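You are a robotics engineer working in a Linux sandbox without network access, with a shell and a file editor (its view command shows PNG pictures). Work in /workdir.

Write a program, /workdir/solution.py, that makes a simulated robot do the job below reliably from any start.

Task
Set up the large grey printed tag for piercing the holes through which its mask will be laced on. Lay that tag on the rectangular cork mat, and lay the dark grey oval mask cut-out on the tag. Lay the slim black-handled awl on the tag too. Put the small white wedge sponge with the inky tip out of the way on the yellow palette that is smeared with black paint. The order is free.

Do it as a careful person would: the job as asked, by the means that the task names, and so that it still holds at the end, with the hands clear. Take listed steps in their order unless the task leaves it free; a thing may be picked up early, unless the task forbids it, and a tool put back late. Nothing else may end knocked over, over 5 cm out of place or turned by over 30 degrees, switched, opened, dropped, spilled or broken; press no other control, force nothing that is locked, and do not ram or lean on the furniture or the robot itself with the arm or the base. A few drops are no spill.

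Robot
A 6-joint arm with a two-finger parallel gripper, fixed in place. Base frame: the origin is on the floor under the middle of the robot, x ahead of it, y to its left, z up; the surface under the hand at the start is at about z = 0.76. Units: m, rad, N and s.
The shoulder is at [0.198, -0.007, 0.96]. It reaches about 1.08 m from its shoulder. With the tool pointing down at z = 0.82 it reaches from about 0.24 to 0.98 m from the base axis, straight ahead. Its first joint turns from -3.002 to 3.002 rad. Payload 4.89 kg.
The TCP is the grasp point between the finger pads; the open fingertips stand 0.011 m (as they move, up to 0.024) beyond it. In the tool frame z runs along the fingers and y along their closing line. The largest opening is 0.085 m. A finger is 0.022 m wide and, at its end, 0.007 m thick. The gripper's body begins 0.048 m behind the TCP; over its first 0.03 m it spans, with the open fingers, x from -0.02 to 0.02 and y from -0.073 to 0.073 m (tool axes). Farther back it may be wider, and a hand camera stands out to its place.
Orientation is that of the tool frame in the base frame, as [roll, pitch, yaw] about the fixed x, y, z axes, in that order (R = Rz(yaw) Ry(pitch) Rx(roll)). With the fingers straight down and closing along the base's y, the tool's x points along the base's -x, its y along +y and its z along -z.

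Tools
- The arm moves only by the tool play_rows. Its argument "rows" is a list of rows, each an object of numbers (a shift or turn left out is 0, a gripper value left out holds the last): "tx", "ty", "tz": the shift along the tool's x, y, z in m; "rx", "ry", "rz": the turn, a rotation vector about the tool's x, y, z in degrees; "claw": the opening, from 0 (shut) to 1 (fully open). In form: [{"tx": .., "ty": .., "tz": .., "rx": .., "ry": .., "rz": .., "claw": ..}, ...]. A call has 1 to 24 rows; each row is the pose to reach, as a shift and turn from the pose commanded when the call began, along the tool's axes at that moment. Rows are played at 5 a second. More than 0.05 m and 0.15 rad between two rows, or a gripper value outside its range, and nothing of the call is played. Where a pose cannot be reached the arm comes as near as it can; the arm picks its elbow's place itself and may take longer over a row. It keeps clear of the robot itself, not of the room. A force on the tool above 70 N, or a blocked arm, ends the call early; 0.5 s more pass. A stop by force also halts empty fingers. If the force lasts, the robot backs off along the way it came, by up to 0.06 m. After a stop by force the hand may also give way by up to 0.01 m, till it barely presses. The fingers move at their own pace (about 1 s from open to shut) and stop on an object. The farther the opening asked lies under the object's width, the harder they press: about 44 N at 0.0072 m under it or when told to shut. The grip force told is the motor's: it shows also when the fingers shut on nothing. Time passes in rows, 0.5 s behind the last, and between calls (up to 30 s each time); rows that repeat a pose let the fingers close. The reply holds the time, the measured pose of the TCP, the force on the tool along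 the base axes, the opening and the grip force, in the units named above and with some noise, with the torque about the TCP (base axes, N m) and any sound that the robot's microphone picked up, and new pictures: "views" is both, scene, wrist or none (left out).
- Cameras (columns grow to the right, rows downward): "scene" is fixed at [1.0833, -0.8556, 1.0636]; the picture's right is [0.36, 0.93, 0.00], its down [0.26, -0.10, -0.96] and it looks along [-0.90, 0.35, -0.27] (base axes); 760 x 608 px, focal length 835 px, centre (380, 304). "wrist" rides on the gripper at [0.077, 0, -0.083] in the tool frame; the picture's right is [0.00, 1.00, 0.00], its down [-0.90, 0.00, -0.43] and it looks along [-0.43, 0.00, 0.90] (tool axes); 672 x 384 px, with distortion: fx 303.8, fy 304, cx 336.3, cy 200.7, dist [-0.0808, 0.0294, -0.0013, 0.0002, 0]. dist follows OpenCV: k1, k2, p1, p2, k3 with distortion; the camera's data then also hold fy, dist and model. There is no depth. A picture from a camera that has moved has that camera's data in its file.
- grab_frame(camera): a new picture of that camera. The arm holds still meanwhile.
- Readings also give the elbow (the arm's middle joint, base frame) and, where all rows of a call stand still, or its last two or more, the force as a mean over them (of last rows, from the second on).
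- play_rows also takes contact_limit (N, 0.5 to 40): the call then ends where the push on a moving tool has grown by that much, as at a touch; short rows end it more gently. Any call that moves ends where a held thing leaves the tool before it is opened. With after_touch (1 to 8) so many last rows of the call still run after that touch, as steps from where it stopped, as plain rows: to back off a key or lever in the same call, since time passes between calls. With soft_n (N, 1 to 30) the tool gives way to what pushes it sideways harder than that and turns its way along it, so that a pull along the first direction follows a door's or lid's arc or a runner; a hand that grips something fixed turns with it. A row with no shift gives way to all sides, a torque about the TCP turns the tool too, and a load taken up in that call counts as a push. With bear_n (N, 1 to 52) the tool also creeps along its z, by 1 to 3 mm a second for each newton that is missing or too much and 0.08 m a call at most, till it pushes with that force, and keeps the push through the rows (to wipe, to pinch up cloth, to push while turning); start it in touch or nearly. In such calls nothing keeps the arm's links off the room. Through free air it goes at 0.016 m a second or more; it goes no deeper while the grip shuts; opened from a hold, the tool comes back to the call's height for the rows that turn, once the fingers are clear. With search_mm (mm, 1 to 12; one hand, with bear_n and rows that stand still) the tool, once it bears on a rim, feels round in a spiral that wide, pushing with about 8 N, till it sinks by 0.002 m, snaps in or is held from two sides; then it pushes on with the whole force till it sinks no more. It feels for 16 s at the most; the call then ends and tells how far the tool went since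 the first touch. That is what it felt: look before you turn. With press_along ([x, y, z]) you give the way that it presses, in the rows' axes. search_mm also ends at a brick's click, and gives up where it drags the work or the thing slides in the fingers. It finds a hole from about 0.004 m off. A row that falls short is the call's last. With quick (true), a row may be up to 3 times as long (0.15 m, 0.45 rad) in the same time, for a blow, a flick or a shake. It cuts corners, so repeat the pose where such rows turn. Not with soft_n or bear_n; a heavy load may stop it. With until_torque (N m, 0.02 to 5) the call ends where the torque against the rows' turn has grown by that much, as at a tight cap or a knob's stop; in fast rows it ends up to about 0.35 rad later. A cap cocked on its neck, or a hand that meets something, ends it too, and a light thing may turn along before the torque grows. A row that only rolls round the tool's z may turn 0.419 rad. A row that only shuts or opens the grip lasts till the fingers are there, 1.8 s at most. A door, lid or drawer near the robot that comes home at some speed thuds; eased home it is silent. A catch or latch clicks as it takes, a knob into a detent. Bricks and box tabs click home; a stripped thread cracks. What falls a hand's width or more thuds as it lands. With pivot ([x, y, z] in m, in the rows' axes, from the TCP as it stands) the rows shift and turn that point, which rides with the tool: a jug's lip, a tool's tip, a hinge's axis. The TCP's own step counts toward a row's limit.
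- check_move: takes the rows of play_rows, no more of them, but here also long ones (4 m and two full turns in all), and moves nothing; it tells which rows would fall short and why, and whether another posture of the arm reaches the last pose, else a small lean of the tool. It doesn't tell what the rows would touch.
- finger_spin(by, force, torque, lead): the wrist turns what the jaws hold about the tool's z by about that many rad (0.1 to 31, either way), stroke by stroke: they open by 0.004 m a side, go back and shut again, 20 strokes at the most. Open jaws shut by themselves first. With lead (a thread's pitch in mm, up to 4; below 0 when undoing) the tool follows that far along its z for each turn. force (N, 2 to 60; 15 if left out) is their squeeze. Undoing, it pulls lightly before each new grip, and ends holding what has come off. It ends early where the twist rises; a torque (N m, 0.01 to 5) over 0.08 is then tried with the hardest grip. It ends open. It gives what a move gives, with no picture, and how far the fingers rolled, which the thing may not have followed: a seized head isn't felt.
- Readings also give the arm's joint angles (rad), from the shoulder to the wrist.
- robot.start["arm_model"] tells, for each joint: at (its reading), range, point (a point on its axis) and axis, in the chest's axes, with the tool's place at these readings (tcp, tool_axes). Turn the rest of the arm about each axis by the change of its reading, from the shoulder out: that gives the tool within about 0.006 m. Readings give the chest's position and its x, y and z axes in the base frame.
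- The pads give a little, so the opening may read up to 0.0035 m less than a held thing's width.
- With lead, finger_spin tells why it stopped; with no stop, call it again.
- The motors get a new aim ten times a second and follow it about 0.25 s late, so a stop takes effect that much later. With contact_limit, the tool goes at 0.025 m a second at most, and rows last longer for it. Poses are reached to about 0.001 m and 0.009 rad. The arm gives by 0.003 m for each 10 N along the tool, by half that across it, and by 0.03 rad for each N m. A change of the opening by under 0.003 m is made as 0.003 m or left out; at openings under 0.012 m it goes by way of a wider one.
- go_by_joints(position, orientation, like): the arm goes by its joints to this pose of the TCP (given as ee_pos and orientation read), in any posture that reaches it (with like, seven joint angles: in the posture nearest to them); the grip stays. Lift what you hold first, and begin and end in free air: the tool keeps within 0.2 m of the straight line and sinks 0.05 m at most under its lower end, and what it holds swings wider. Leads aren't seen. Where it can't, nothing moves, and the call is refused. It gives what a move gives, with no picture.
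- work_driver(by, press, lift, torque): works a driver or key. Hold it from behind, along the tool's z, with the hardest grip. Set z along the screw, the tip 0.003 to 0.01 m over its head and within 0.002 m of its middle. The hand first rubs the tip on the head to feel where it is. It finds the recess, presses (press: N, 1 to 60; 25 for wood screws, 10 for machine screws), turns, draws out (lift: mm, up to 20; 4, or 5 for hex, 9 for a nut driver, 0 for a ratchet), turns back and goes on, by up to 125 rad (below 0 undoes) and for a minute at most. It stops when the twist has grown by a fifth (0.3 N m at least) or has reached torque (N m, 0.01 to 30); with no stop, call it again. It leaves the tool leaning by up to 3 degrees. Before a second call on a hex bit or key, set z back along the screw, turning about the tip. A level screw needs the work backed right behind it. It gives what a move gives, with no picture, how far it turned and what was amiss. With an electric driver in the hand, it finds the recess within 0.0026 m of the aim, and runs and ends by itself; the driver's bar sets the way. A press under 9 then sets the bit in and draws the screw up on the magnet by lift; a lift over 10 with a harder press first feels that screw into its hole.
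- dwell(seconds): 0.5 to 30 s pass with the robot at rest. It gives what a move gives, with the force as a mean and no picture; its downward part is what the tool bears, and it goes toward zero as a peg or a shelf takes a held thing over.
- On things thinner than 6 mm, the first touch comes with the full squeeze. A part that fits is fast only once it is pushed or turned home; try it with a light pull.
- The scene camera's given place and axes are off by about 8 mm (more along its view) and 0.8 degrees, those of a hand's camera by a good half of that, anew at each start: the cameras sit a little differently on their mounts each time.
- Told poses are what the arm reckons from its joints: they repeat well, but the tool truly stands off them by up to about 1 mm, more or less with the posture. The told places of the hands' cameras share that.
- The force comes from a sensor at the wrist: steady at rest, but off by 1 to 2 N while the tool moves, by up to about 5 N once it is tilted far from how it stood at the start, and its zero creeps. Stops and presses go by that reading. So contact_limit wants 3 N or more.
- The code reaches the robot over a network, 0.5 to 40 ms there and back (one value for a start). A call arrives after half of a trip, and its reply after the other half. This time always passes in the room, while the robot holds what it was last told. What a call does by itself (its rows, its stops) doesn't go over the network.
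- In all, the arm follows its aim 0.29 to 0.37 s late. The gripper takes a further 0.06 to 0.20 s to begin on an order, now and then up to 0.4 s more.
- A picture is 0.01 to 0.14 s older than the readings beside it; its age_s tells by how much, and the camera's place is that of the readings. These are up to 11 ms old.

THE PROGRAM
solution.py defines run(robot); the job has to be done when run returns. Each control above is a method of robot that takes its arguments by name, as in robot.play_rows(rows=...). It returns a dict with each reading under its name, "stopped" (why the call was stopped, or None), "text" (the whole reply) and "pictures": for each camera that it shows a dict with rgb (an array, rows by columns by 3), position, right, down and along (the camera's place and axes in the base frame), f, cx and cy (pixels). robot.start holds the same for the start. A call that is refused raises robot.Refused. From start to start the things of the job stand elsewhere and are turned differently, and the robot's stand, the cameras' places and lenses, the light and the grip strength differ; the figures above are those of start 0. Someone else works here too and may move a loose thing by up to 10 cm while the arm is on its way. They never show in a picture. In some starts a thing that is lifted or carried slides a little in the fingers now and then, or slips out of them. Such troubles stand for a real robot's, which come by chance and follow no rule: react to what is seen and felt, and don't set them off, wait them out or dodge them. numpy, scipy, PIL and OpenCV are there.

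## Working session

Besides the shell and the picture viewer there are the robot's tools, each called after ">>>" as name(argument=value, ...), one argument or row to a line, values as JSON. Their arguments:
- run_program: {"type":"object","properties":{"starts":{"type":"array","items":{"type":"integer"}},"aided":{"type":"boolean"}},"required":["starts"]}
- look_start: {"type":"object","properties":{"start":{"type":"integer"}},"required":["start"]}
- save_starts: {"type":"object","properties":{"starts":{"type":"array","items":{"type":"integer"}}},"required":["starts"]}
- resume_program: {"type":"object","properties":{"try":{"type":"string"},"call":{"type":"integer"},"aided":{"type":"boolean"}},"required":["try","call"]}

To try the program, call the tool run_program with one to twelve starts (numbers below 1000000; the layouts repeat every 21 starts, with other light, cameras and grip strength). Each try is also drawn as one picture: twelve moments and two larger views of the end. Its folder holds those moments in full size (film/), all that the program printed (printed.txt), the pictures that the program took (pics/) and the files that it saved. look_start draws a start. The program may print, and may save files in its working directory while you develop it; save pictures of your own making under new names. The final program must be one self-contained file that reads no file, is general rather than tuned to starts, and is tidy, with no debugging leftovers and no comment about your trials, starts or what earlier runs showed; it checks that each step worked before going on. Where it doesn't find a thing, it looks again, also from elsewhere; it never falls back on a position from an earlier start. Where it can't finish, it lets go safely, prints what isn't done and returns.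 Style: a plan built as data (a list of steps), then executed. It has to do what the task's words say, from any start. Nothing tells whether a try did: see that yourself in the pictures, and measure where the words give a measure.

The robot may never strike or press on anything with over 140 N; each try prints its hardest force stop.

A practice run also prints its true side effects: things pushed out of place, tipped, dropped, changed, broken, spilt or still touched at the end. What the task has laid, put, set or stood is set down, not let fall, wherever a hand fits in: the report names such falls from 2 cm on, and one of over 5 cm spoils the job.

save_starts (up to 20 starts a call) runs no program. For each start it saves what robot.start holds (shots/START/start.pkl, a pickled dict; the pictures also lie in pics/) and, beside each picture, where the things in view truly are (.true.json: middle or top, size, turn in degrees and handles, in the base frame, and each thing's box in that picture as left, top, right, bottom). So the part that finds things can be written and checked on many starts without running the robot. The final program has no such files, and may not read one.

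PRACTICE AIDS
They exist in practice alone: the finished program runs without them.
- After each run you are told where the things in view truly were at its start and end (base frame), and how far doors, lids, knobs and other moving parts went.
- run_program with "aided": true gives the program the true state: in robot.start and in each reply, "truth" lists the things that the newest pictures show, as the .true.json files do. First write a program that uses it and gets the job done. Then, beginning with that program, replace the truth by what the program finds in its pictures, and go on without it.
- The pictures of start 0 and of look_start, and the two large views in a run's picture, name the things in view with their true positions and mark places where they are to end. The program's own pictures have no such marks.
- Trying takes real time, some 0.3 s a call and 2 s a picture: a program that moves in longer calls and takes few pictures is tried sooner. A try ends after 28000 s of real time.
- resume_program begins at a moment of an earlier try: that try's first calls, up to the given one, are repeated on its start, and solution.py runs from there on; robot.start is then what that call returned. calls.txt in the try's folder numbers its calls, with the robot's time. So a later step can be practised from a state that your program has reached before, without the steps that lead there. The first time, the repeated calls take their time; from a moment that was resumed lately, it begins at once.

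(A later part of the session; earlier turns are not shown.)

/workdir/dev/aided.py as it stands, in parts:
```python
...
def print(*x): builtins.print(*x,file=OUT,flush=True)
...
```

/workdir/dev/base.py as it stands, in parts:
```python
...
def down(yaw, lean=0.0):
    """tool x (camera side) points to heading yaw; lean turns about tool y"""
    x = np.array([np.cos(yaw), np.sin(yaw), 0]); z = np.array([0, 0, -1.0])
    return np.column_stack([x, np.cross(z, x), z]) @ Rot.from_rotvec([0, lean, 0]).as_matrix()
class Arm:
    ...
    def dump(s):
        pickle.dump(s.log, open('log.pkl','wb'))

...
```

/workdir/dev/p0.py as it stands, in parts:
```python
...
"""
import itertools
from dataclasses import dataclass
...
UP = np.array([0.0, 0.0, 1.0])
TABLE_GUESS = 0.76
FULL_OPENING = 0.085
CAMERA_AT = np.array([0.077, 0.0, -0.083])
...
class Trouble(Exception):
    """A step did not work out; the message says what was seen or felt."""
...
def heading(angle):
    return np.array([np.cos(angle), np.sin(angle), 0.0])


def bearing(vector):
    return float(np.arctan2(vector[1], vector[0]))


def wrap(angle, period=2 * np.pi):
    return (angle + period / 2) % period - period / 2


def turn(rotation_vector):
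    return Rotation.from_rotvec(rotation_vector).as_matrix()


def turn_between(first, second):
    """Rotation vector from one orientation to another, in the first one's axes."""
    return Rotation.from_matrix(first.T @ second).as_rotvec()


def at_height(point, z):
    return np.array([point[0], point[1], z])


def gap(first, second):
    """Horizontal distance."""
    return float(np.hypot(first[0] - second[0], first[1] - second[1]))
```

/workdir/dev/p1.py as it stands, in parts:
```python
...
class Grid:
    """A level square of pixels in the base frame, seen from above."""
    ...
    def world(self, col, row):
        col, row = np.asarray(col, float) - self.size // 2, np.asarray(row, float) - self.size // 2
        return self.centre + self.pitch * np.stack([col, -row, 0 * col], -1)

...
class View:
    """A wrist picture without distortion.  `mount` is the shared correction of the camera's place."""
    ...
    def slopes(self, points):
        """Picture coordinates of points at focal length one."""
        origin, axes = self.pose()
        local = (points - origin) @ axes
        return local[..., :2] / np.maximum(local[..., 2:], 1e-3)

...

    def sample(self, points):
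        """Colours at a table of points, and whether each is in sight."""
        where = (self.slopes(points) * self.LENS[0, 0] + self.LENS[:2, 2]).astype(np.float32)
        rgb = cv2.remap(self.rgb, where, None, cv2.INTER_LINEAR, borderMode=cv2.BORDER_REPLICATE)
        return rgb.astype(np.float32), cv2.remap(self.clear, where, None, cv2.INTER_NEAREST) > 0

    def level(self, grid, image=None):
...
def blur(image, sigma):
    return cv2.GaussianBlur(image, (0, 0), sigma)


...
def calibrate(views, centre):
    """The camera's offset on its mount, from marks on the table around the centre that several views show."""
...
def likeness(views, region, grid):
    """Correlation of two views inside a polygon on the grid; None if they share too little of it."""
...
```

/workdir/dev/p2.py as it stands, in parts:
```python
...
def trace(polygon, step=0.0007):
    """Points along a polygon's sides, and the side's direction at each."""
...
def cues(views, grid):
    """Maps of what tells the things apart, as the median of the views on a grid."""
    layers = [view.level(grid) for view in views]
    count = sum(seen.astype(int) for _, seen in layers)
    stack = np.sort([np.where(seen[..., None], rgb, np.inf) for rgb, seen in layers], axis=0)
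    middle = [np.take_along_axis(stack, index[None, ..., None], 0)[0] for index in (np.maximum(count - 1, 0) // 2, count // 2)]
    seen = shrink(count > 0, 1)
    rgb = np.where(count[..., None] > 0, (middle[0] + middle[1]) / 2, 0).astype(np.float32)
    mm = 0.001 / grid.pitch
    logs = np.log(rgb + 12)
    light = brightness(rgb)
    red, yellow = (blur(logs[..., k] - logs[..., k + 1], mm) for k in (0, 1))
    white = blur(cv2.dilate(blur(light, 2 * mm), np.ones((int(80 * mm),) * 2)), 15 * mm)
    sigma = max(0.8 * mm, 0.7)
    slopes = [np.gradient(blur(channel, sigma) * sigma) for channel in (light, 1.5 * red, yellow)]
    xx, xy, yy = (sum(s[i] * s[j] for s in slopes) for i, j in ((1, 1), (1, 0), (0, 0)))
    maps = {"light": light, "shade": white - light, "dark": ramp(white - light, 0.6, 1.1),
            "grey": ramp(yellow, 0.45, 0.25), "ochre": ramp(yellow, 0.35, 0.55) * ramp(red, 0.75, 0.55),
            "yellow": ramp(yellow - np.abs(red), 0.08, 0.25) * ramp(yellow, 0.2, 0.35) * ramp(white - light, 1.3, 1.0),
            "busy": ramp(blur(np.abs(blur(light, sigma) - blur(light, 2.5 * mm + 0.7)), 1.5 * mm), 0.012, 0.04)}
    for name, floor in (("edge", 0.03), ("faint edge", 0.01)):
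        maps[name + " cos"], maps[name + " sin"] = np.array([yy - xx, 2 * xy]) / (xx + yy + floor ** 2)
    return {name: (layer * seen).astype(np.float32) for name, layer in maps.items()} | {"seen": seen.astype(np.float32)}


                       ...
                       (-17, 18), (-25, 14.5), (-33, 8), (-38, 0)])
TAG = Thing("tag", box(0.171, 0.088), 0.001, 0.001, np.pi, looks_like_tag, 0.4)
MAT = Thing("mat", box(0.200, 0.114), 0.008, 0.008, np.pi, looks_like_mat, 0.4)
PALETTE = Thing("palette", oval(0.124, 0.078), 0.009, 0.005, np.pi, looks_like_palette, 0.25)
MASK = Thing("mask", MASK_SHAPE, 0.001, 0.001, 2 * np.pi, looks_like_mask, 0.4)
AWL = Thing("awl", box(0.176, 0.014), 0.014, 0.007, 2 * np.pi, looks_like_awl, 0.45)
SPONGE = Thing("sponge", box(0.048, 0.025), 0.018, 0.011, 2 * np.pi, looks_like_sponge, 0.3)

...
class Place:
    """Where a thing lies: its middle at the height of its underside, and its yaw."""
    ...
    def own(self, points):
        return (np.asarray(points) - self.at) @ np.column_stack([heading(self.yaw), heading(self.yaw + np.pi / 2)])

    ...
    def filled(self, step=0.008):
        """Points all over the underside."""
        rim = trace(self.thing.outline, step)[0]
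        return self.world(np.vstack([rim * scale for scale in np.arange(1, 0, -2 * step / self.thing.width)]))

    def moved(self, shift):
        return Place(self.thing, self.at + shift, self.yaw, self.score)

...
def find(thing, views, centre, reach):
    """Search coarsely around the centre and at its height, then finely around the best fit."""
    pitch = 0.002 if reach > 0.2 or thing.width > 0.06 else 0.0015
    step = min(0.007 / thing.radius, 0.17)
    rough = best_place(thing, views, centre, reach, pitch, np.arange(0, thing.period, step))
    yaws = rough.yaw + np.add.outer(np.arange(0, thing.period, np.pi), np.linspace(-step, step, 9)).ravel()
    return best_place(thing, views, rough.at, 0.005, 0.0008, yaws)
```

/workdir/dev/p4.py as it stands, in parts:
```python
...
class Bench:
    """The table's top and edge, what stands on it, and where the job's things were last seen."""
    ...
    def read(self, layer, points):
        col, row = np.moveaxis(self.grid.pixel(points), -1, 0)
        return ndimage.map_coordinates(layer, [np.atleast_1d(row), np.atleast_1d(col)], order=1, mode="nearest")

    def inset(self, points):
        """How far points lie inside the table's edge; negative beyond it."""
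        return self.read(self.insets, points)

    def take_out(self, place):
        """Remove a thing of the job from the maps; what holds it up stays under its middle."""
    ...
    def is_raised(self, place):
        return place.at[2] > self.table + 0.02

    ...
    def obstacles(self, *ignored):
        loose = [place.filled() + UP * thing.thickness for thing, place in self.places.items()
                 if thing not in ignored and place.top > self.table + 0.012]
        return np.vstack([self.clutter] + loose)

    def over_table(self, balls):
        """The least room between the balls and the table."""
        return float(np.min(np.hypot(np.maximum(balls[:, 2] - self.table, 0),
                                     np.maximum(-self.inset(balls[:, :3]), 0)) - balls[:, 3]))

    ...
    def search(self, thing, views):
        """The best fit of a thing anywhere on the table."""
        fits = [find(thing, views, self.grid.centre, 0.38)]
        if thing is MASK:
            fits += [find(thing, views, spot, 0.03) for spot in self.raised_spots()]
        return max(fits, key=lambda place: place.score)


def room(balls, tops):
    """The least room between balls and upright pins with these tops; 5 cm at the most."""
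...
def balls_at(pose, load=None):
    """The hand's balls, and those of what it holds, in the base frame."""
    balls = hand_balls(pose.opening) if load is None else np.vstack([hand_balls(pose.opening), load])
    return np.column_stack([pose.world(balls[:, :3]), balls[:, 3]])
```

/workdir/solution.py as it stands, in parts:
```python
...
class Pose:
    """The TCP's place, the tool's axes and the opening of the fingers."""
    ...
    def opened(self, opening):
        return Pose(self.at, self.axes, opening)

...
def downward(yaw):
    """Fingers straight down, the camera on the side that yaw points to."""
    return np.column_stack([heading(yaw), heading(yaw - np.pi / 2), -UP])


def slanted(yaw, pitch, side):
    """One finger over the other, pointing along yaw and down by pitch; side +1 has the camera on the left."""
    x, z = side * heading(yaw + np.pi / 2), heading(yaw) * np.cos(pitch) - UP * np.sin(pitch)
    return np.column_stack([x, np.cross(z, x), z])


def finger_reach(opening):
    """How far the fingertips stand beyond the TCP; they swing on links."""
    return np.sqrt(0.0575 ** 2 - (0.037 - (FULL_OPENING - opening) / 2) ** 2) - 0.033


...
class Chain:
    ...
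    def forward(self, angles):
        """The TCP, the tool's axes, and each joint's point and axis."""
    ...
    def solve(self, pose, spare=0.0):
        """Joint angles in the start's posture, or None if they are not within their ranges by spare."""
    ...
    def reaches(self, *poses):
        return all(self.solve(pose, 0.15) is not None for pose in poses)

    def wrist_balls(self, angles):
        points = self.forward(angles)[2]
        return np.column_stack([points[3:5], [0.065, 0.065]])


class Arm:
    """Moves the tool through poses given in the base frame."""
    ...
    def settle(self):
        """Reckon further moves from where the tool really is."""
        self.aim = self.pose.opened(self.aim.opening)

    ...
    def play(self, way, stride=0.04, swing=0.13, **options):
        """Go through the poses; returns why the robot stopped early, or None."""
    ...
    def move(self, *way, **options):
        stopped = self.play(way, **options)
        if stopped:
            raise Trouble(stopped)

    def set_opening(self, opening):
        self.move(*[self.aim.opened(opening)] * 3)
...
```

View /tmp/s.png

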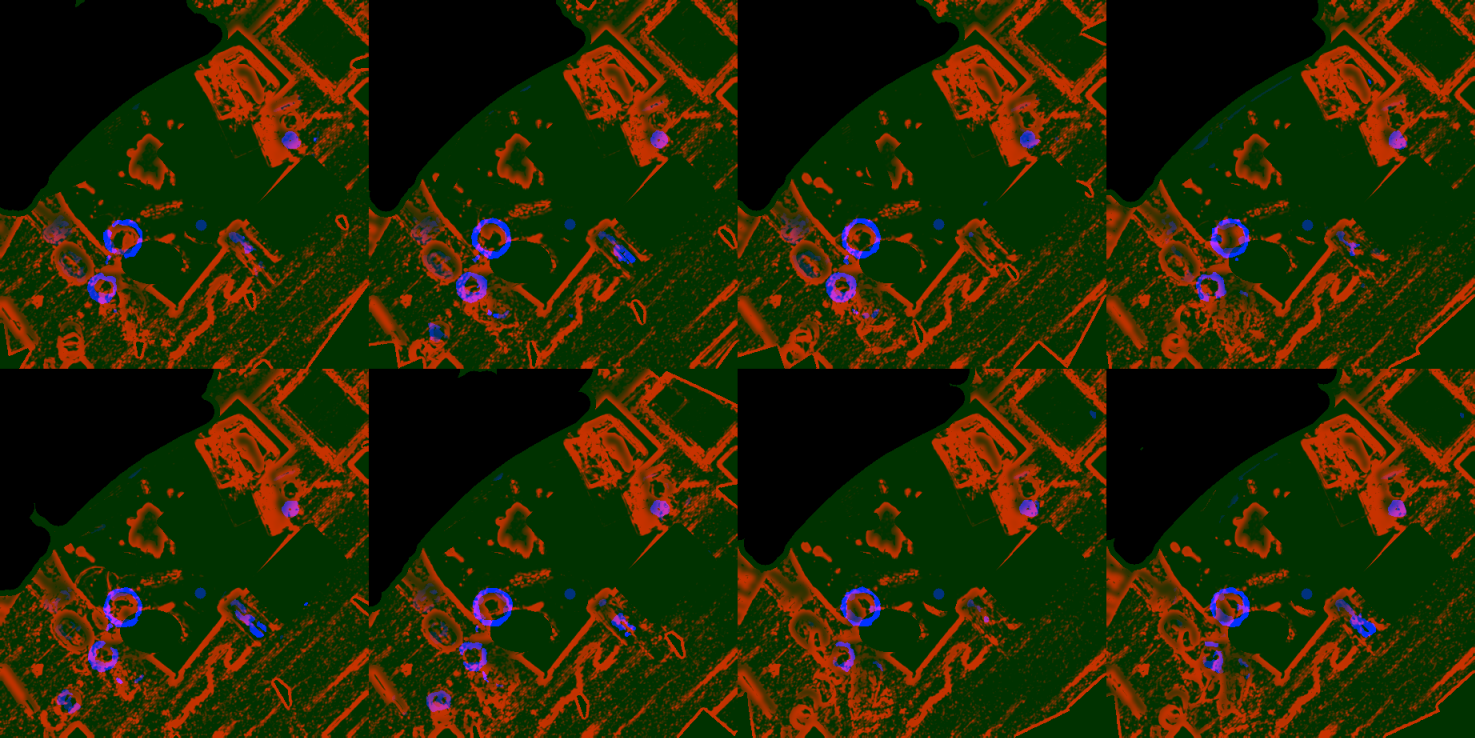

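```bash
cd /workdir && cat > dev/p5.py <<'E'

# ------------------------------------------------------------------- grips

def placed(pose, place):
    """A pose given in a thing's own axes, for the thing at that place."""
    spin = turn(UP * place.yaw)
    return Pose(place.at + spin @ pose.at, spin @ pose.axes, pose.opening)


def leaning(yaw, roll, tilt):
    return downward(yaw) @ turn(np.radians([roll, tilt, 0]))


def standing(point, axes, openings, floor):
    """The pose whose axis runs through the point and whose fingertips come down to the floor at these openings."""
    lowest = min((axes @ [x, y * (opening / 2 + 0.007), finger_reach(opening)])[2]
                 for x in (-0.011, 0.011) for y in (-1, 1) for opening in openings)
    return Pose(point + axes[:, 2] * (floor - lowest - point[2]) / axes[2, 2], axes, openings[0])


@dataclass
class Pinch:
    """A grip from above across a thick thing; poses are in the thing's own axes."""
    thing: Thing
    pose: Pose
    shut: float
    release: float
    cost: float

    @property
    def carrying(self):
        return self.pose.opened(self.shut)

    @property
    def load(self):
        middle = Place(self.thing, UP * self.thing.thickness / 2, 0).filled()
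        return np.column_stack([(middle - self.pose.at) @ self.pose.axes, np.full(len(middle), self.thing.thickness / 2)])

    def taking(self):
        return [self.pose.moved(UP * 0.07), self.pose.moved(UP * 0.03), self.pose]

    def laying(self):
        return [self.pose.opened(self.release).moved(UP * rise) for rise in (0.06, 0.03, 0)]


def pinches(thing):
    along, wide, shut, release = {AWL: (-0.014, 0.03, 0.0, 0.022), SPONGE: (0.005, 0.042, 0.016, 0.036)}[thing]
    rolls = (0, 4, -4, 8, -8, 12, -12) if thing is AWL else (0, 7, -7, 13, -13, 18, -18)
    for yaw, roll, tilt in itertools.product((0, np.pi), rolls, (0, 12, -12, 24, -24)):
        pose = standing(np.array([along, 0, 0.007]), leaning(yaw, roll, tilt), (wide, shut or thing.width), 0.0015)
        yield Pinch(thing, pose, shut, release, 0.0003 * abs(roll) + 0.0002 * abs(tilt))


class Bite:
    """A grip by the faces of a card, at a rim that overhangs; poses are in the card's own axes."""
    SCOOP_PITCH, LAY_PITCH, LEAVE_PITCH = np.radians([35, 42, 62])
    WIDE, DEPTH = 0.028, 0.017
    shut = 0.0

    def __init__(self, thing, yaw, aside, side):
        self.thing, self.yaw, self.aside, self.side = thing, yaw, aside, side
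        self.ahead, self.left = heading(yaw), heading(yaw + np.pi / 2)
        rim = trace(thing.outline)[0]
        along, across = rim @ self.ahead[:2], rim @ self.left[:2]
        near = along[np.abs(across - aside) < 0.011].min()
        self.rim, self.span = self.ahead * near + self.left * aside, along.max() - near
        self.cost = 0.05 * abs(aside)

    def under(self, point, pitch, opening, depth):
        """The pose with this point on the lower pad, depth behind its tip."""
        axes = slanted(self.yaw, pitch, self.side)
        normal = self.ahead * np.sin(pitch) + UP * np.cos(pitch)
        return Pose(point + axes[:, 2] * (depth - finger_reach(opening)) + normal * opening / 2, axes, opening)

    def tipped(self, angle, span=None):
        """Where the rim is when the card is tipped up about a line span ahead of it."""
        return self.rim + (span or self.span) * (self.ahead * (1 - np.cos(angle)) + UP * np.sin(angle))

    @property
    def carrying(self):
        return self.under(self.tipped(self.LAY_PITCH), self.LAY_PITCH, 0, self.DEPTH - 0.001)

    @property
    def load(self):
        points = Place(self.thing, -self.rim, 0).filled(0.012)
        ahead = points @ self.ahead + finger_reach(0) - self.DEPTH
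        return np.column_stack([self.side * points @ self.left, 0 * ahead, ahead, np.full(len(ahead), 0.002)])

    def taking(self):
        pose = self.under(self.rim, self.SCOOP_PITCH, self.WIDE, self.DEPTH)
        beside = pose.moved(-self.ahead * 0.027)
        return [beside.moved(UP * 0.08), beside, pose]

    def shutting(self, on_post):
        """Shut and tip the card up.  On a narrow post it is tipped as the fingers close, so that the post stays."""
        pitch = self.SCOOP_PITCH
        if on_post:
            stages = [(4, 0.024), (8, 0.02), (12, 0.016), (16, 0.012), (28, 0), (35, 0)]
            return [self.under(self.tipped(np.radians(angle), 0.68 * self.span), pitch, opening, self.DEPTH)
                    for angle, opening in stages]
        angles = np.linspace(min(self.WIDE / 2 / self.span, pitch), pitch, 4)[1:]
        return [self.taking()[-1].opened(0)] * 3 + [self.under(self.tipped(a), pitch, 0, self.DEPTH) for a in angles]

    def letting_down(self):
        """With the far edge down and the fingers open: lower the rim, then slip the finger out from under it."""
        pitch, depth = self.LAY_PITCH, self.DEPTH - 0.001
        lowest = np.arcsin(min((depth * np.sin(pitch) + 0.007 * np.cos(pitch) + 0.002) / self.span, 0.6))
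        way = [self.under(self.tipped(angle), pitch, self.WIDE, depth)
               for angle in np.linspace(max(pitch - self.WIDE / 2 / self.span, lowest), lowest, 8)]
        tip = self.tipped(lowest) + way[0].axes[:, 2] * depth
        way += [self.under(tip, angle, self.WIDE, 0) for angle in np.linspace(pitch, self.LEAVE_PITCH, 7)]
        return way + [way[-1].moved(-self.ahead * 0.025)]

    def laying(self):
        way = self.letting_down()
        return [self.carrying.moved(UP * 0.03), way[0], way[7], way[-1], way[-1].moved(UP * 0.06)]

    def aimed(self, goal):
        """Where to aim: a card creeps ahead as it is let down, and turns if it is held off its middle."""
        creep = heading(goal.yaw + self.yaw) * 0.04 * self.span
        return Place(self.thing, goal.at - creep, goal.yaw + 1.3 * self.aside)


def bites(thing):
    for quarter, side in itertools.product(range(4), (-1, 1)):
        breadth = thing.length if quarter % 2 else thing.width
        outmost = breadth / 2 - min(0.02, breadth / 6)
        for aside in (0, outmost, -outmost):
            yield Bite(thing, quarter * np.pi / 2, aside, side)


# ------------------------------------------------------------------- goals

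def on_paint(worker):
    """Places for the sponge on the palette's paint, clear of what else lies there; each with its cost."""
    palette = worker.bench.places[PALETTE]
    grid = Grid(palette.at + UP * PALETTE.rise, PALETTE.radius, 0.002)
    maps = cues([worker.seen_in[PALETTE]], grid)
    points = grid.world(*np.nonzero(maps["black"].T > 0.5))
    paint = points[palette.depth(points) > 0.004]
    middle = at_height(paint.mean(0) if len(paint) > 50 else palette.at, palette.top)
    for shift, yaw in itertools.product((0, 0.008, -0.008, 0.016, -0.016), np.radians(np.arange(0, 360, 20))):
        yield (0.15 * abs(shift) + 0.008 * abs(np.sin(yaw)),
               Place(SPONGE, middle + heading(palette.yaw) * shift, palette.yaw + yaw))


def square_on_mat(worker):
    mat = worker.bench.places[MAT]
    for yaw in (0, np.pi):
        yield 0, Place(TAG, at_height(mat.at, mat.top), mat.yaw + yaw)


def on_far_half(worker):
    """Places for the mask that leave the near strip of the tag to the awl."""
    tag = worker.bench.places[TAG]
    away = heading(tag.yaw + np.pi / 2)
    away *= np.sign(away @ (tag.at - worker.arm.chain.base))
    for along, yaw in itertools.product((0, 0.025, -0.025), np.radians(np.arange(0, 360, 15))):
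        breadth = np.abs(MASK.outline @ [np.sin(yaw), np.cos(yaw)]).max()
        shift = heading(tag.yaw) * along + away * max(TAG.width / 2 - breadth - 0.005, 0)
        yield 0.05 * abs(along) + 0.5 * breadth, Place(MASK, at_height(tag.at + shift, tag.top), tag.yaw + yaw)


def beside_mask(worker):
    """Places for the awl along the tag, between the mask and the tag's rim."""
    tag, mask = worker.bench.places[TAG], worker.bench.places.get(MASK)
    for aside, yaw in itertools.product(np.arange(-0.032, 0.033, 0.002), (0, np.pi)):
        spare = TAG.width / 2 - abs(aside)
        if mask is not None and tag.depth(mask.at)[0] > -0.03:
            across = tag.own(mask.outline)[:, 1]
            spare = min(spare, max(aside - across.max(), across.min() - aside) - 0.003)
        yield 0.02 - spare, Place(AWL, at_height(tag.world([0, aside]), tag.top), tag.yaw + yaw)


def out_of_the_way(bench, place, keep_clear):
    """Bare places on the table near a thing that has to make way."""
    steps = np.arange(-0.24, 0.241, 0.03)
    others = np.vstack([keep_clear] + [other.filled() for thing, other in bench.places.items() if thing is not place.thing])
    for x, y, yaw in itertools.product(steps, steps, np.radians([0, 35, -35, 70, -70])):
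        spot = Place(place.thing, at_height(place.at + [x, y, 0], bench.table), place.yaw + yaw)
        points = spot.filled(0.012)
        if bench.inset(points).min() > 0.025 and bench.read(bench.heights, points).max() < 0.005:
            if room(np.column_stack([points, np.zeros(len(points))]), others + UP) > 0.035:
                yield 0.04 * np.hypot(x, y) + 0.002 * abs(yaw) + 0.04 * bench.read(bench.marks, points).mean(), spot
E
cat > dev/p6.py <<'E'

# ------------------------------------------------------ moving and looking

WANTED_ROOM = 0.014


def look_pose(point, height, yaw, slant=np.zeros(3)):
    """The camera over the point, which then shows in the part of the picture that the fingers leave free."""
    axes = turn(slant) @ leaning(yaw, 0, 13)
    return Pose(point + turn(slant) @ UP * height - axes @ CAMERA_AT, axes, FULL_OPENING)


class Scout:
    """Travels over the table without touching anything, and keeps track of the things on it."""

    def __init__(self, robot):
        self.robot, self.arm = robot, Arm(robot)
        self.mount = np.zeros(6)
        self.bench = None
        self.grip = None
        self.fresh = []
        self.seen_in = {}
        scene = robot.start["pictures"]["scene"]
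        ray = np.add(scene["along"], np.multiply(scene["down"], (0.6 * len(scene["rgb"]) - scene["cy"]) / scene["f"]))
        self.centre = scene["position"] + ray * (TABLE_GUESS - scene["position"][2]) / ray[2]

    def route(self, goal, floor, aside):
        """Up to the floor, across with a bow to one side, and down; None if that is out of reach."""
        chain, start = self.arm.chain, self.arm.aim
        ends = [pose.moved(UP * max(floor - pose.at[2], 0)) for pose in (start, goal)]
        first, last = (chain.solve(pose) for pose in ends)
        if first is None or last is None:
            return None
        line, rotation = ends[1].at - ends[0].at, turn_between(start.axes, goal.axes)
        count = int(max(np.abs(last - first).max() / 0.11, (np.linalg.norm(line) + 2 * abs(aside)) / 0.025)) + 1
        way = ends[:1]
        for part in np.arange(1, count) / count:
            axes = start.axes @ turn(rotation * part)
            if abs(last[5] - first[5]) > 2:
                axes = chain.forward(first + (last - first) * part)[1]
            bow = heading(bearing(line) + np.pi / 2) * aside * np.sin(np.pi * part)
            way.append(Pose(ends[0].at + line * part + bow, axes, start.opening + (goal.opening - start.opening) * part))
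        return way + [ends[1], goal] if all(chain.solve(pose) is not None for pose in way[2::4]) else None

    def travel(self, goal):
        """An empty hand goes high over everything; a load goes as low as the things around allow."""
        start, load = self.arm.aim, self.grip and self.grip.load
        floor = min(start.at[2], goal.at[2])
        if not self.grip and gap(start.at, goal.at) > 0.03:
            floor = max(floor, self.centre[2] + 0.14)
        tops = self.bench.obstacles(self.grip and self.grip.thing) if self.bench else np.zeros((0, 3))
        enough = min([0.02] + [room(balls_at(pose, load), tops) - 0.003 for pose in (start, goal)])
        choices = itertools.product(np.arange(0, 0.2, 0.02), (0, 0.04, -0.04, 0.08, -0.08) if self.grip else (0,))
        best, most = None, -0.005
        for lift, aside in sorted(choices, key=lambda choice: choice[0] + 0.3 * abs(choice[1])):
            way = self.route(goal, floor + lift, aside)
            if way:
                spare = min(room(balls_at(pose, load), tops) for pose in way)
                if spare > most:
                    best, most = way, spare
                if most >= enough:
                    break
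        if best is None:
            raise Trouble("there is no free way for the hand")
        dev('travel', np.round(goal.at, 3), 'lift %.2f aside %.2f room %.3f' % (lift, aside, most)) if self.grip else 0  #DEV
        self.arm.move(*best, stride=0.03 if self.grip else 0.045)
        self.arm.settle()

    def choose(self, options, *ignored):
        """Of (cost, poses, result), the result with the best balance of cost and room that is in reach."""
        chain, tops = self.arm.chain, self.bench.obstacles(*ignored)
        best, best_value = None, -np.inf
        for cost, poses, result in sorted(options, key=lambda option: option[0]):
            if WANTED_ROOM - cost <= best_value:
                break
            poses = poses() if callable(poses) else poses
            spare = min([WANTED_ROOM] + [room(balls_at(pose), tops) for pose in poses])
            if spare < -0.003 or spare - cost <= best_value:
                continue
            angles = list(itertools.takewhile(lambda q: q is not None, (chain.solve(pose, 0.15) for pose in poses)))
            if len(angles) == len(poses):
                wrists = np.vstack([chain.wrist_balls(q) for q in angles])
                if min(room(wrists, tops), self.bench.over_table(wrists)) > 0:
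                    best, best_value = result, spare - cost
                    self.why = 'room %.4f cost %.4f' % (spare, cost)  #DEV
        return best

    def picture(self):
        view = View(self.robot.grab_frame(camera="wrist")["pictures"]["wrist"], self.mount, self.arm.pose.opening)
        devshot(self, view)  #DEV
        return view

    def survey(self):
        """Pictures from three arcs over the part of the table that the scene camera is trained on."""
        chain, views = self.arm.chain, []
        distance, middle = gap(self.centre, chain.base), bearing(self.centre - chain.base)
        fan = np.radians([-28, -14, 0, 14, 28]) * (1 if bearing(self.arm.aim.at - chain.base) < middle else -1)
        for farther, facing in ((-0.16, 1.5 * np.pi), (0.03, np.pi), (0.2, 0.5 * np.pi)):
            for angle in middle + fan:
                poses = (look_pose(chain.base + heading(angle) * radius + UP * self.centre[2], 0.36, angle + facing)
                         for radius in np.arange(distance + farther, 0.3, -0.02))
                pose = next((pose for pose in poses if chain.reaches(pose)), None)
                if pose:
                    self.travel(pose)
                    views.append(self.picture())
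            fan = -fan
        return views

    def touch_down(self, pose):
        """Lower the hand to just over the pose, then on until it meets something."""
        self.arm.move(pose.moved(UP * 0.009), stride=0.015)
        stopped = self.arm.play([pose.moved(-UP * 0.012)], stride=0.002, contact_limit=3.5)
        if not stopped or "changed by" not in stopped:
            raise Trouble(stopped or "nothing was felt where the surface should be")

    def feel_table(self):
        """The table's height, by a light touch on a bare spot."""
        bench = self.bench
        bare = ndimage.distance_transform_edt((blur(bench.marks, 2) < 0.1) & (bench.insets > 0.03)) * bench.grid.pitch
        spots = bench.grid.world(*(10 * np.array(np.nonzero(bare[::10, ::10].T > 0.02))))
        poses = [standing(spot, downward(bearing(self.arm.chain.base - spot)), [0.03], bench.table) for spot in spots]
        pose = self.choose((0.05 * gap(pose.at, self.centre), [pose.moved(UP * 0.05), pose], pose) for pose in poses)
        if pose is None:
            return bench.table
        self.travel(pose.moved(UP * 0.05))
        self.touch_down(pose)
        height = self.arm.pose.at[2] - finger_reach(pose.opening)
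        self.arm.move(pose.moved(UP * 0.05))
        return height

    def explore(self):
        """Learn the camera's mount, the table and the places of all things."""
        self.arm.move(self.arm.aim.moved(UP * max(self.centre[2] + 0.24 - self.arm.aim.at[2], 0)).opened(FULL_OPENING))
        views = self.survey()
        self.mount[:] = calibrate(views, self.centre)
        self.bench = Bench(views, self.centre)
        self.centre = at_height(self.centre, self.feel_table())
        self.mount[:] = calibrate(views, self.centre)
        self.bench = Bench(views, self.centre)
        dev('table %.4f' % self.centre[2], np.round(self.mount, 4))  #DEV
        for thing in (MAT, PALETTE, TAG, MASK, AWL, SPONGE):
            place = self.bench.search(thing, views)
            devplace('survey', place)  #DEV
            if place.score >= thing.least_score:
                self.bench.take_out(place)
                self.bench.places[thing] = place

    def look(self, place, apart_from):
        """A picture of a place from above, taken well away from these earlier ones."""
        outward = heading(bearing(place.at - self.arm.chain.base) - np.pi / 2)
        along = heading(bearing(place.at - self.arm.chain.base))
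        slants = [0 * along] + [outward * a for a in (0.2, 0.4)] + [along * a + outward * b for a in (0.3, -0.3) for b in (0, 0.25)]
        height = 0.25 + 0.5 * place.thing.radius
        options = []
        for yaw, slant in itertools.product(np.radians(np.arange(0, 360, 15)), slants):
            pose = look_pose(place.at, height, yaw, slant)
            camera = pose.world(CAMERA_AT)
            breadth = np.abs((place.outline - place.at) @ heading(yaw)).max()
            cost = (0.02 * np.linalg.norm(slant) + 0.5 * max(breadth - 0.065, 0)
                    + 0.002 * np.linalg.norm(turn_between(self.arm.aim.axes, pose.axes))
                    + sum(max(0.12 - gap(camera, view.told_at), 0) for view in apart_from))
            options.append((cost, [pose], pose))
        pose = self.choose(options)
        if pose is None:
            raise Trouble(f"the camera cannot get over the {place.thing.name}")
        self.travel(pose)
        self.fresh.append(self.picture())
        return self.fresh[-1]

    def spot(self, expected, views, reach):
        """The best fit near the expected place, at the height that the thing has there."""
        thing, bench = expected.thing, self.bench
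        place = find(thing, views[-1:], expected.at, reach)
        level = bench.level(thing, place.at)
        if thing is MASK and len(views) > 1:
            place = max((views[-1].slid(place, z) for z in np.arange(bench.table, bench.table + 0.08, 0.001)),
                        key=lambda p: likeness(views[-2:], p.outline, Grid(p.at + UP * thing.rise, 0.06, 0.001)) or 0)
            level = place.at[2] if bench.is_raised(place) else bench.level(thing, place.at)
        if abs(level - expected.at[2]) > 0.002:
            place = find(thing, views[-1:], views[-1].slid(place, level).at, 0.02)
        devplace('spot', place)  #DEV
        return views[-1].slid(place, level)

    def locate(self, thing):
        """Where a thing lies now.  Looks where it was, then from other sides, then all over the table."""
        for searched in (False, True):
            expected, views = self.bench.places.get(thing), []
            if searched or expected is None:
                expected = self.bench.search(thing, self.survey())
            for attempt in range(4):
                reusable = [view for view in self.fresh if not views and view.shows(expected)]
                views.append(reusable[-1] if reusable else self.look(expected, views))
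                if thing is MASK and attempt == 0 and self.bench.is_raised(expected):
                    views.append(self.look(expected, views))
                place = self.spot(expected, views, 0.13 if attempt < 2 else 0.2)
                if place.score >= thing.least_score:
                    unmeasured = thing is MASK and len(views) < 2 and gap(place.at, expected.at) > 0.04
                    if views[-1].shows(place) and not unmeasured:
                        self.bench.places[thing], self.seen_in[thing] = place, views[-1]
                        return place
                    expected = place
        self.bench.places.pop(thing, None)
        raise Trouble(f"the {thing.name} is nowhere to be seen")

    def confirm(self, thing):
        """A last look before touching: raises Trouble if the thing no longer lies as it was seen."""
        place = self.bench.places[thing]
        grid = Grid(place.at + UP * thing.rise, thing.radius + 0.02, 0.001)
        alike = likeness([self.seen_in[thing], self.picture()], place.outline, grid)
        dev('confirm', thing.name, alike and round(alike, 2))  #DEV
        self.fresh = []
        if alike is not None and alike < 0.35:
            raise Trouble(f"the {thing.name} has been moved")
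E
cat > dev/p7.py <<'E'

# ---------------------------------------------------------------- handling

@dataclass
class Step:
    thing: Thing
    onto: Thing
    goals: object        # yields (cost, place) for the thing
    core: float          # share of the thing's outline that has to lie over the support

    def __str__(self):
        return f"lay the {self.thing.name} on the {self.onto.name}"


class Worker(Scout):
    """Takes things up and lays them down."""

    def holds(self):
        reading = self.arm.reading
        if self.grip.thing is SPONGE:
            return reading["finger_force"] > 0.5
        return reading["opening"] > (0.008 if self.grip.thing is AWL else 0.00025)

    def plan_transfer(self, place, grips, goals):
        """A grip and a goal such that the hand fits in at both ends."""
        goals, options = sorted(goals, key=lambda goal: goal[0])[:120], []
        for grip in grips:
            taking, laying = [placed(pose, place) for pose in grip.taking()] if place else [], grip.laying()
            if self.choose([(0, taking, True)] if taking else [], grip.thing) or not taking:
                options += [(grip.cost + cost, functools.partial(both_ends, taking, laying, goal), (grip, goal))
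                            for cost, goal in goals]
        return self.choose(options, grips[0].thing) if grips else None

    def take(self, place, grip):
        arm = self.arm
        over, near, there = (placed(pose, place) for pose in grip.taking())
        self.travel(over)
        self.confirm(place.thing)
        if isinstance(grip, Pinch):
            arm.move(near, stride=0.02)
            arm.move(there, stride=0.005, contact_limit=6)
            arm.set_opening(grip.shut)
        else:
            arm.move(near.moved(UP * 0.025), stride=0.02)
            arm.move(near, there, stride=0.005, contact_limit=6)
            arm.move(*(placed(pose, place) for pose in grip.shutting(self.bench.is_raised(place))), stride=0.006)
        self.grip = grip
        arm.move(arm.aim.moved(UP * 0.028), stride=0.01)
        dev('took', place.thing.name, arm.reading['opening'], arm.reading['finger_force'])  #DEV
        if not self.holds():
            raise Trouble(f"the {place.thing.name} is not in the fingers")

    def lay(self, goal):
        arm, grip = self.arm, self.grip
        aim = goal if isinstance(grip, Pinch) else grip.aimed(goal)
        there = placed(grip.carrying, aim)
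        self.travel(there.moved(UP * 0.025))
        dev('over', goal.thing.name, arm.reading['opening'], arm.reading['finger_force'])  #DEV
        if not self.holds():
            raise Trouble(f"the {goal.thing.name} is no longer in the fingers")
        self.touch_down(there)
        dev('touch dz %.4f' % (arm.pose.at[2] - there.at[2]), arm.reading['contact_force'])  #DEV
        self.bench.places[goal.thing], self.grip, self.fresh = goal, None, []
        if isinstance(grip, Pinch):
            arm.move(arm.aim.moved(UP * 0.0008))
            arm.set_opening(grip.release)
            arm.move(arm.aim.moved(UP * 0.02), stride=0.005)
        else:
            arm.set_opening(grip.WIDE)
            arm.move(*(placed(pose, aim) for pose in grip.letting_down()), stride=0.004, swing=0.06)
        arm.move(placed(grip.laying()[0 if isinstance(grip, Pinch) else -1], aim), stride=0.025)

    def move_thick(self, thing, goals):
        place = self.locate(thing)
        plan = self.plan_transfer(place, list(pinches(thing)), goals)
        if plan is None:
            raise Trouble(f"the hand does not fit in at the {thing.name} or where it is to go")
        dev('plan', thing.name, self.why, 'grip cost %.4f' % plan[0].cost)  #DEV
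        self.take(place, plan[0])
        self.lay(plan[1])

    def free_bites(self, place, margin):
        """The bites at which the lower finger passes the table by this margin."""
        return [bite for bite in bites(place.thing)
                if all(self.bench.over_table(balls_at(placed(pose, place))) > margin for pose in bite.taking()[1:])]

    def pushing(self, place, direction, distance):
        """First and last pose of two fingers that push a card by its rear edge; None if they do not fit in."""
        opening = min(0.035, 0.3 * place.thing.width)
        ahead, left = heading(direction), heading(direction + np.pi / 2)
        rim = place.world(trace(place.thing.outline)[0]) - place.at
        rear, met = (rim @ ahead).min(), (rim @ ahead)[np.abs(rim @ left) > opening / 2].min()
        options = []
        for flip, tilt in itertools.product((0, np.pi), (0, 12, -12, 24, -24)):
            first = standing(place.at + ahead * (rear - 0.017), leaning(direction + flip, 0, tilt), [opening], place.at[2])
            last = first.moved(ahead * (distance + met - rear + 0.006))
            way = [first.moved(UP * 0.06)] + [first.moved((last.at - first.at) * part) for part in (0, 0.33, 0.67, 1)]
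            options.append((0.0004 * abs(tilt) + 0.0001 * flip, way, (first, last)))
        return self.choose(options, AWL, place.thing)

    def push(self, place, direction, distance):
        """Slide a card; the fingertips keep a light pressure on the table, so that they do not ride up on it."""
        arm, poses = self.arm, self.pushing(place, direction, distance)
        if poses is None:
            raise Trouble(f"the hand does not fit in behind the {place.thing.name}")
        first, last = poses
        self.travel(first.moved(UP * 0.06))
        unloaded = arm.reading["contact_force"][2]
        self.confirm(place.thing)
        self.touch_down(first)
        count = int(gap(first.at, last.at) / 0.04) + 1
        self.bench.places[place.thing] = place.moved(heading(direction) * distance)
        for _ in range(count):
            missing = 3.5 - (arm.reading["contact_force"][2] - unloaded)
            dev('   push F %.1f z %.4f' % (3.5 - missing, arm.pose.at[2]))  #DEV
            pressed = arm.aim.moved(-UP * np.clip(0.0003 * missing, -0.001, 0.0012))
            arm.move(pressed, pressed.moved((last.at - first.at) / count), stride=0.005, contact_limit=18)
        back = arm.aim.moved(UP * 0.004 - heading(direction) * 0.002)
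        arm.move(back, back.moved(UP * 0.06))

    def slide_cost(self, place, direction, distance):
        """What it costs to slide a card over this stretch, and the points that it sweeps."""
        bench = self.bench
        points = place.filled()
        swept = np.vstack([points + heading(direction) * part for part in np.arange(0.008, distance + 0.012, 0.008)])
        swept = swept[np.unique(np.rint(swept / 0.005), axis=0, return_index=True)[1]]
        bumps = np.sum(bench.read(bench.heights, swept) > 0.007)
        bumps += sum(np.sum(bench.places[thing].depth(swept) > 0) for thing in (MAT, PALETTE) if thing in bench.places)
        return 1 + distance / 0.2 + bench.read(bench.marks, swept).sum() / 25 + bumps / 3, swept

    def plan_slides(self, place):
        """The first of one or two pushes that leave the card overhanging the table's edge, and all that they need clear."""
        directions = place.yaw + np.arange(4) * np.pi / 2
        keep = min(0.018, 0.13 * place.thing.length)
        plans = []
        for first, shift in [(None, 0)] + list(itertools.product(directions, (0.03, 0.06, 0.09, 0.12))):
            middle = place.moved(heading(first or 0) * shift)
            for second in directions if self.bench.inset(middle.at)[0] > keep else []:
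                if first is not None and abs(np.cos(first - second)) > 0.5:
                    continue
                lengths = np.arange(0.005, 0.6, 0.005)
                insets = self.bench.inset(middle.at + np.outer(lengths, heading(second)))
                if insets.min() < keep:
                    ends = [length for length, inset in zip(lengths[:(insets < keep).argmax()], insets) if inset < keep + 0.018]
                    pushes = [(place, first, shift)] * (first is not None)
                    if ends:
                        plans.append((sum(self.slide_cost(*push)[0] for push in pushes + [(middle, second, ends[0])]),
                                      pushes, middle, second, ends))
        for cost, pushes, middle, direction, ends in sorted(plans, key=lambda plan: plan[0]):
            for length in ends:
                end = middle.moved(heading(direction) * length)
                options = [(bite.cost, poses, poses) for bite in self.free_bites(end, 0.006 if length == ends[-1] else 0.012)
                           for poses in [[placed(pose, end) for pose in bite.taking()]]]
                poses = self.choose(options, AWL, place.thing)
                whole = pushes + [(middle, direction, length)]
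                if poses and all(self.pushing(*push) for push in whole):
                    hand = np.vstack([balls_at(pose)[:, :3] for pose in poses])
                    swept = [self.slide_cost(*push)[1] for push in whole] + [hand[hand[:, 2] < self.bench.table + 0.035]]
                    dev('slides cost %.1f' % cost, [(round(np.degrees(p[1])), round(p[2], 3)) for p in whole])  #DEV
                    return whole[0], np.vstack(swept)
        raise Trouble(f"there is no way to slide the {place.thing.name} to the table's edge")

    def in_the_way(self, points):
        """The awl or the sponge, if it lies on the table among these points."""
        for thing in (AWL, SPONGE):
            place = self.bench.places.get(thing)
            if place and place.at[2] < self.bench.table + 0.004 and place.depth(points).max() > -0.14:
                place = self.locate(thing)
                if place.depth(points).max() > -0.014:
                    return place
        return None

    def move_card(self, thing, goals):
        """A card is taken where it overhangs; from the bare table it is first slid to the edge, a stretch at a time."""
        goals = list(goals)
        for _ in range(10):
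            place = self.locate(thing)
            plan = self.plan_transfer(place, self.free_bites(place, 0.004), goals)
            if plan:
                dev('plan', thing.name, self.why, 'bite', round(np.degrees(plan[0].yaw + place.yaw)), round(plan[0].aside, 3), plan[0].side, 'lay', round(np.degrees(wrap(plan[0].yaw + plan[1].yaw))))  #DEV
                self.take(place, plan[0])
                return self.lay(plan[1])
            if self.bench.is_raised(place):
                break
            (_, direction, distance), needed = self.plan_slides(place)
            blocking = self.in_the_way(needed)
            if blocking:
                self.move_thick(blocking.thing, out_of_the_way(self.bench, blocking, needed))
            else:
                self.push(place, direction, distance / np.ceil(distance / 0.13))
        raise Trouble(f"the fingers cannot get under the {thing.name}")

    def straighten(self, card, support):
        """Push the corner of a card that sticks out the most back to the rim of its support."""
        corners = support.own(card.outline)
        beyond = np.abs(corners) - [support.thing.length / 2, support.thing.width / 2]
        corner, axis = np.unravel_index(beyond.argmax(), beyond.shape)
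        outward = np.eye(2)[axis] * np.sign(corners[corner, axis])
        point = corners[corner] - np.eye(2)[1 - axis] * np.sign(corners[corner, 1 - axis]) * 0.016
        direction = bearing(support.world(-outward) - support.at)
        options = []
        for flip, tilt in itertools.product((0, np.pi), (0, 12, -12, 24, -24, 36, -36)):
            first = standing(at_height(support.world(point + outward * 0.018), card.at[2]),
                             leaning(direction + flip, 0, tilt), [0.0], self.bench.table + 0.003)
            last = first.moved(heading(direction) * (beyond.max() + 0.0175 - 0.011 / np.cos(np.radians(tilt))))
            options.append((0.0003 * abs(tilt), [first.moved(UP * 0.05), first, last], (first, last)))
        poses = self.choose(options, card.thing)
        if poses is None:
            raise Trouble(f"the hand cannot get at the {card.thing.name}'s rim")
        first, last = poses
        self.travel(first.moved(UP * 0.05))
        self.fresh = []
        self.arm.move(first, stride=0.005, contact_limit=5)
        self.arm.play([last], stride=0.002, contact_limit=4)
        self.arm.move(first, first.moved(UP * 0.05), stride=0.015)

    def overhang(self, step):
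        """How far the thing's core sticks out over its support, as the pictures show it now."""
        support, place = self.locate(step.onto), self.locate(step.thing)
        return -support.depth(place.world(step.thing.outline * step.core)).min()

    def advance(self, step):
        """One try at a step."""
        places = self.bench.places
        if self.grip:
            plan = self.plan_transfer(None, [self.grip], step.goals(self)) if self.grip.thing is step.thing else None
            return self.lay(plan[1]) if plan else self.let_go()
        support = self.locate(step.onto)
        if step.thing is TAG and TAG in places and support.depth(places[TAG].at)[0] > 0:
            return self.straighten(self.locate(TAG), support)
        (self.move_card if step.thing in (TAG, MASK) else self.move_thick)(step.thing, step.goals(self))

    def perform(self, step):
        """Work at a step until the pictures show it done; returns what stands against that, or None."""
        places, problem = self.bench.places, None
        for attempt in range(8):
            try:
                near = all(thing in places for thing in (step.thing, step.onto)) and \
                    places[step.onto].depth(places[step.thing].at)[0] > -0.02
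                if near and not self.grip:
                    overhang = self.overhang(step)
                    dev('overhang', step.thing.name, round(overhang, 4))  #DEV
                    if overhang < 0.003:
                        return None
                    problem = f"it sticks out by {overhang:.3f} m"
                if attempt < 7:
                    self.advance(step)
            except (Trouble, self.robot.Refused) as trouble:
                dev('TROUBLE', str(trouble)[:150])  #DEV
                problem = str(trouble)
                self.back_off()
        self.let_go()
        return problem or "it is not on there"

    def back_off(self):
        """After trouble: find out whether the load is still there, and rise clear."""
        arm, self.fresh = self.arm, []
        arm.settle()
        if self.grip and not self.holds():
            thing, self.grip = self.grip.thing, None
            below = arm.aim.at + arm.aim.axes[:, 2] * 0.03
            self.bench.places[thing] = Place(thing, at_height(below, self.bench.level(thing, below)), 0)
        if not self.grip:
            arm.play([arm.aim.opened(max(arm.aim.opening, 0.02))] * 2)
        arm.play([arm.aim.moved(UP * (0.02 if self.grip else 0.06))], stride=0.01)

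    def let_go(self):
        """Set a load down on whatever is under it."""
        arm = self.arm
        if self.grip:
            arm.play([arm.aim.moved(-UP * 0.2)], stride=0.004, contact_limit=3.5)
            arm.play([arm.aim.opened(0.036)] * 3)
            self.back_off()


def both_ends(taking, laying, goal):
    return [placed(pose, goal) for pose in laying] + taking


# -------------------------------------------------------------------- plan

PLAN = [
    Step(SPONGE, PALETTE, on_paint, 0.5),
    Step(TAG, MAT, square_on_mat, 1.0),
    Step(MASK, TAG, on_far_half, 0.6),
    Step(AWL, TAG, beside_mask, 0.6),
]


def run(robot):
    worker = Worker(robot)
    try:
        worker.explore()
    except (Trouble, robot.Refused) as trouble:
        print(f"Nothing is done: {trouble}.")
        return
    problems = {}
    for step in PLAN + PLAN:
        dev('== %s  t=%s' % (step, worker.arm.reading['time_s']))  #DEV
        if not problems.get(step.thing):
            problems[step.thing] = "its support is not in place" if problems.get(step.onto) else worker.perform(step)
    for step in PLAN:
        if problems[step.thing]:
            print(f"Not done: {step} ({problems[step.thing]}).")
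E
python3 - <<'E'
s=open('/workdir/dev/p0.py').read()
s=s.replace("import itertools","import functools\nimport itertools"); open('/workdir/dev/p0.py','w').write(s)
s=open('/workdir/dev/p1.py').read()
s=s.replace('''    def sample(self, points):
        """Colours at a table of points, and whether each is in sight."""
        where = (self.slopes(points) * self.LENS[0, 0] + self.LENS[:2, 2]).astype(np.float32)
        rgb = cv2.remap(self.rgb, where, None, cv2.INTER_LINEAR, borderMode=cv2.BORDER_REPLICATE)
        return rgb.astype(np.float32), cv2.remap(self.clear, where, None, cv2.INTER_NEAREST) > 0
''','''    def sample(self, points):  #DEV
        where = (self.slopes(points) * self.LENS[0, 0] + self.LENS[:2, 2]).astype(np.float32)  #DEV
        rgb = cv2.remap(self.rgb, where, None, cv2.INTER_LINEAR, borderMode=cv2.BORDER_REPLICATE)  #DEV
        return rgb.astype(np.float32), cv2.remap(self.clear, where, None, cv2.INTER_NEAREST) > 0  #DEV
    def shows(self, place):
        """Whether a thing at that place is wholly in sight, and seen steeply enough to be measured."""
        origin = self.pose()[0]
        rim = place.world(trace(place.thing.outline * 1.06, 0.01)[0])
        where = (self.slopes(rim) * self.LENS[0, 0] + self.LENS[:2, 2]).astype(np.float32)
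        in_sight = cv2.remap(self.clear, where[None], None, cv2.INTER_NEAREST).all()
        return bool(in_sight) and gap(origin, place.at) < 0.65 * (origin[2] - place.at[2])

    def slid(self, place, z):
        """The place at height z that looks the same from here."""
        origin = self.pose()[0] - UP * place.thing.rise
        return place.moved((origin - place.at) * (z - place.at[2]) / (origin[2] - place.at[2]))
''')
open('/workdir/dev/p1.py','w').write(s)
s=open('/workdir/dev/p2.py').read()
s=s.replace('''    for name, floor in (("edge"''','''    maps["black"] = maps["dark"] * (np.abs(red) < 0.25)
    for name, floor in (("edge"''')
s=s.replace("looks_like_tag, 0.4)","looks_like_tag, 0.45)").replace("looks_like_mat, 0.4)","looks_like_mat, 0.6)").replace("looks_like_mask, 0.4)","looks_like_mask, 0.44)").replace("looks_like_sponge, 0.3)","looks_like_sponge, 0.38)").replace("looks_like_palette, 0.25)","looks_like_palette, 0.3)")
open('/workdir/dev/p2.py','w').write(s)
E
cat > dev/tail.py <<'E'

# ---- dev logging
import pickle, traceback
EXCL=None
OUT=open('out.txt','w'); LOG=[]; TRUTH={}; NOW={}
NAMES=dict(tag='printed tag',mat='cork piercing mat',mask='mask cut-out',awl='awl',sponge='wedge sponge',palette='paint palette')
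def dev(*x): print(*x,file=OUT,flush=True)
def devshot(w,view): LOG[-1].update(pos=w.arm.pose.at,rot=w.arm.pose.axes,opening=w.arm.pose.opening,mount=w.mount.copy(),tag='survey' if w.bench is None else 'look'); w.bench and dev('  pic',len(LOG)-1)
def devplace(label,p):
    t=TRUTH.get(NAMES[p.thing.name]); e=''
    if t: e='err %.0fmm'%(1000*gap(p.at,t.get('centre',t.get('top'))))
    dev('  %s %s %.2f'%(label,p.thing.name,p.score),np.round(p.at,4),'%.0f'%np.degrees(wrap(p.yaw)),e)
class Spy:
    def __init__(s,r): s.r=r; s.start=r.start; s.Refused=r.Refused; s.n=0
    def __getattr__(s,k):
        def call(**kw):
            rep=getattr(s.r,k)(**kw); s.n+=1
            if rep.get('stopped') and 'changed by' not in rep['stopped']: dev('  STOP call',s.n,rep['stopped'][:200])
            if k=='grab_frame': LOG.append(dict(pic=rep['pictures'][kw['camera']],truth=rep.get('truth'),call=s.n))
            for t in rep.get('truth') or []:
                n=t['name']
                if 'top' in t and n!='cork piercing mat' or 'centre' in t and n=='cork piercing mat': continue
                c=np.array(t.get('centre',t.get('top')))
                if k=='grab_frame' or 'play' in k:
                    o=NOW.get(n)
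                    if o is None: NOW[n]=c
                    elif np.linalg.norm(o-c)>0.004 and k=='grab_frame': dev('     [moved call %d] %s'%(s.n,n),o,'->',c,t.get('yaw'),t.get('tilt')); NOW[n]=c
                TRUTH[n]=t
            return rep
        return call
_run=run
def run(robot):
    try: _run(Spy(robot))
    except Exception: dev(traceback.format_exc()); print('CRASH',traceback.format_exc()[-300:])
    pickle.dump(LOG,open('log.pkl','wb'))
E
cat > build.sh <<'E'
#!/bin/bash
cd /workdir
if [ "$1" = final ]; then cat dev/p[0-7].py | grep -v '#DEV' > solution.py; else cat dev/p[0-7].py dev/tail.py > solution.py; fi
python3 -m py_compile solution.py && wc -l solution.py; rm -rf __pycache__
E
chmod +x build.sh; ./build.sh
```

```text
1454 solution.py
```

>>> run_program(
  starts=[15],
  aided=true,
)

```text
start 15: the program ran to its end; ended at 30 s after 21 calls; force stops 0; side effects: none; picture: runs/015_start15/film.png
truly, at the start (base frame, m): printed tag middle [0.491, -0.588, 0.761], turned -137.0 degrees; cork piercing mat top [0.736, -0.686, 0.768], turned -135.0 degrees; mask cut-out middle [0.495, -0.735, 0.804], turned -135.0 degrees; awl middle [0.19, -0.608, 0.767], turned -157.0 degrees; wedge sponge middle [0.301, -0.659, 0.767]; paint palette middle [0.371, -0.832, 0.765], turned -135.0 degrees; painted sheet middle [0.608, -0.355, 0.76], its own corners [[0.588, -0.235, 0.76], [0.489, -0.334, 0.76], [0.629, -0.474, 0.761], [0.728, -0.375, 0.76]], 100% lying open; leaf stencil middle [0.59, -0.437, 0.761], its own corners [[0.6, -0.303, 0.761], [0.484, -0.356, 0.761], [0.58, -0.57, 0.76], [0.697, -0.518, 0.761]], 100% lying open; elastic offcut middle [0.678, -0.438, 0.761]; small glue bottle middle [0.709, -0.438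, 0.768], turned -66.0 degrees
truly, at the end (base frame, m): printed tag middle [0.491, -0.588, 0.761], turned -137.0 degrees; cork piercing mat top [0.736, -0.686, 0.768], turned -135.0 degrees; mask cut-out middle [0.495, -0.735, 0.804], turned -135.0 degrees; wedge sponge middle [0.301, -0.659, 0.767]; paint palette middle [0.371, -0.832, 0.765], turned -135.0 degrees; lid middle [0.718, -0.525, 0.818], turned 15.0 degrees; small glue bottle middle [0.709, -0.438, 0.768], turned -66.0 degrees; medium jar middle [0.718, -0.525, 0.79], turned 15.0 degrees; shallow paint pot middle [0.716, -0.476, 0.768], turned -135.0 degrees; elastic offcut middle [0.678, -0.438, 0.761]; gel plate middle [0.806, -0.283, 0.766], turned -135.0 degrees; brick stencil middle [0.668, -0.515, 0.76], its own corners [[0.668, -0.441, 0.76], [0.617, -0.461, 0.76], [0.669, -0.589, 0.76], [0.72, -0.569, 0.76]], 100% lying open; painted sheet middle [0.608, -0.355, 0.76], its own corners [[0.588, -0.235, 0.76], [0.489, -0.334, 0.76], [0.629, -0.474, 0.761], [0.728, -0.375, 0.76]], 100% lying open; leaf stencil middle [0.59, -0.437, 0.761], its own corners [[0.6, -0.303, 0.761], [0.484, -0.356, 0.761], [0.58, -0.57, 0.76], [0.697, -0.518, 0.761]], 100% lying open; glue stick cap middle [0.919, -0.212, 0.84], turned -135.0 degrees; blank tag middle [0.93, -0.435, 0.761], turned -135.0 degrees
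truly, parts that move: rubber roller turns from 0 (shut) to 360 (open) degrees: -0 at the start, -0 to -0 on the way, -0 at the end; punch lever turns from 0 (shut) to 24 (open) degrees: -0 at the start, -0 to -0 on the way, -0 at the end; punch pin slides from 0 (shut) to 6 (open) mm: -0 at the start, -0 to -0 on the way, -0 at the end
Nothing is done: there is no free way for the hand.
```

```bash
cd /workdir && cat runs/015_start15/out.txt | cut -c1-200 | head -150
```

```text
(no output)
```

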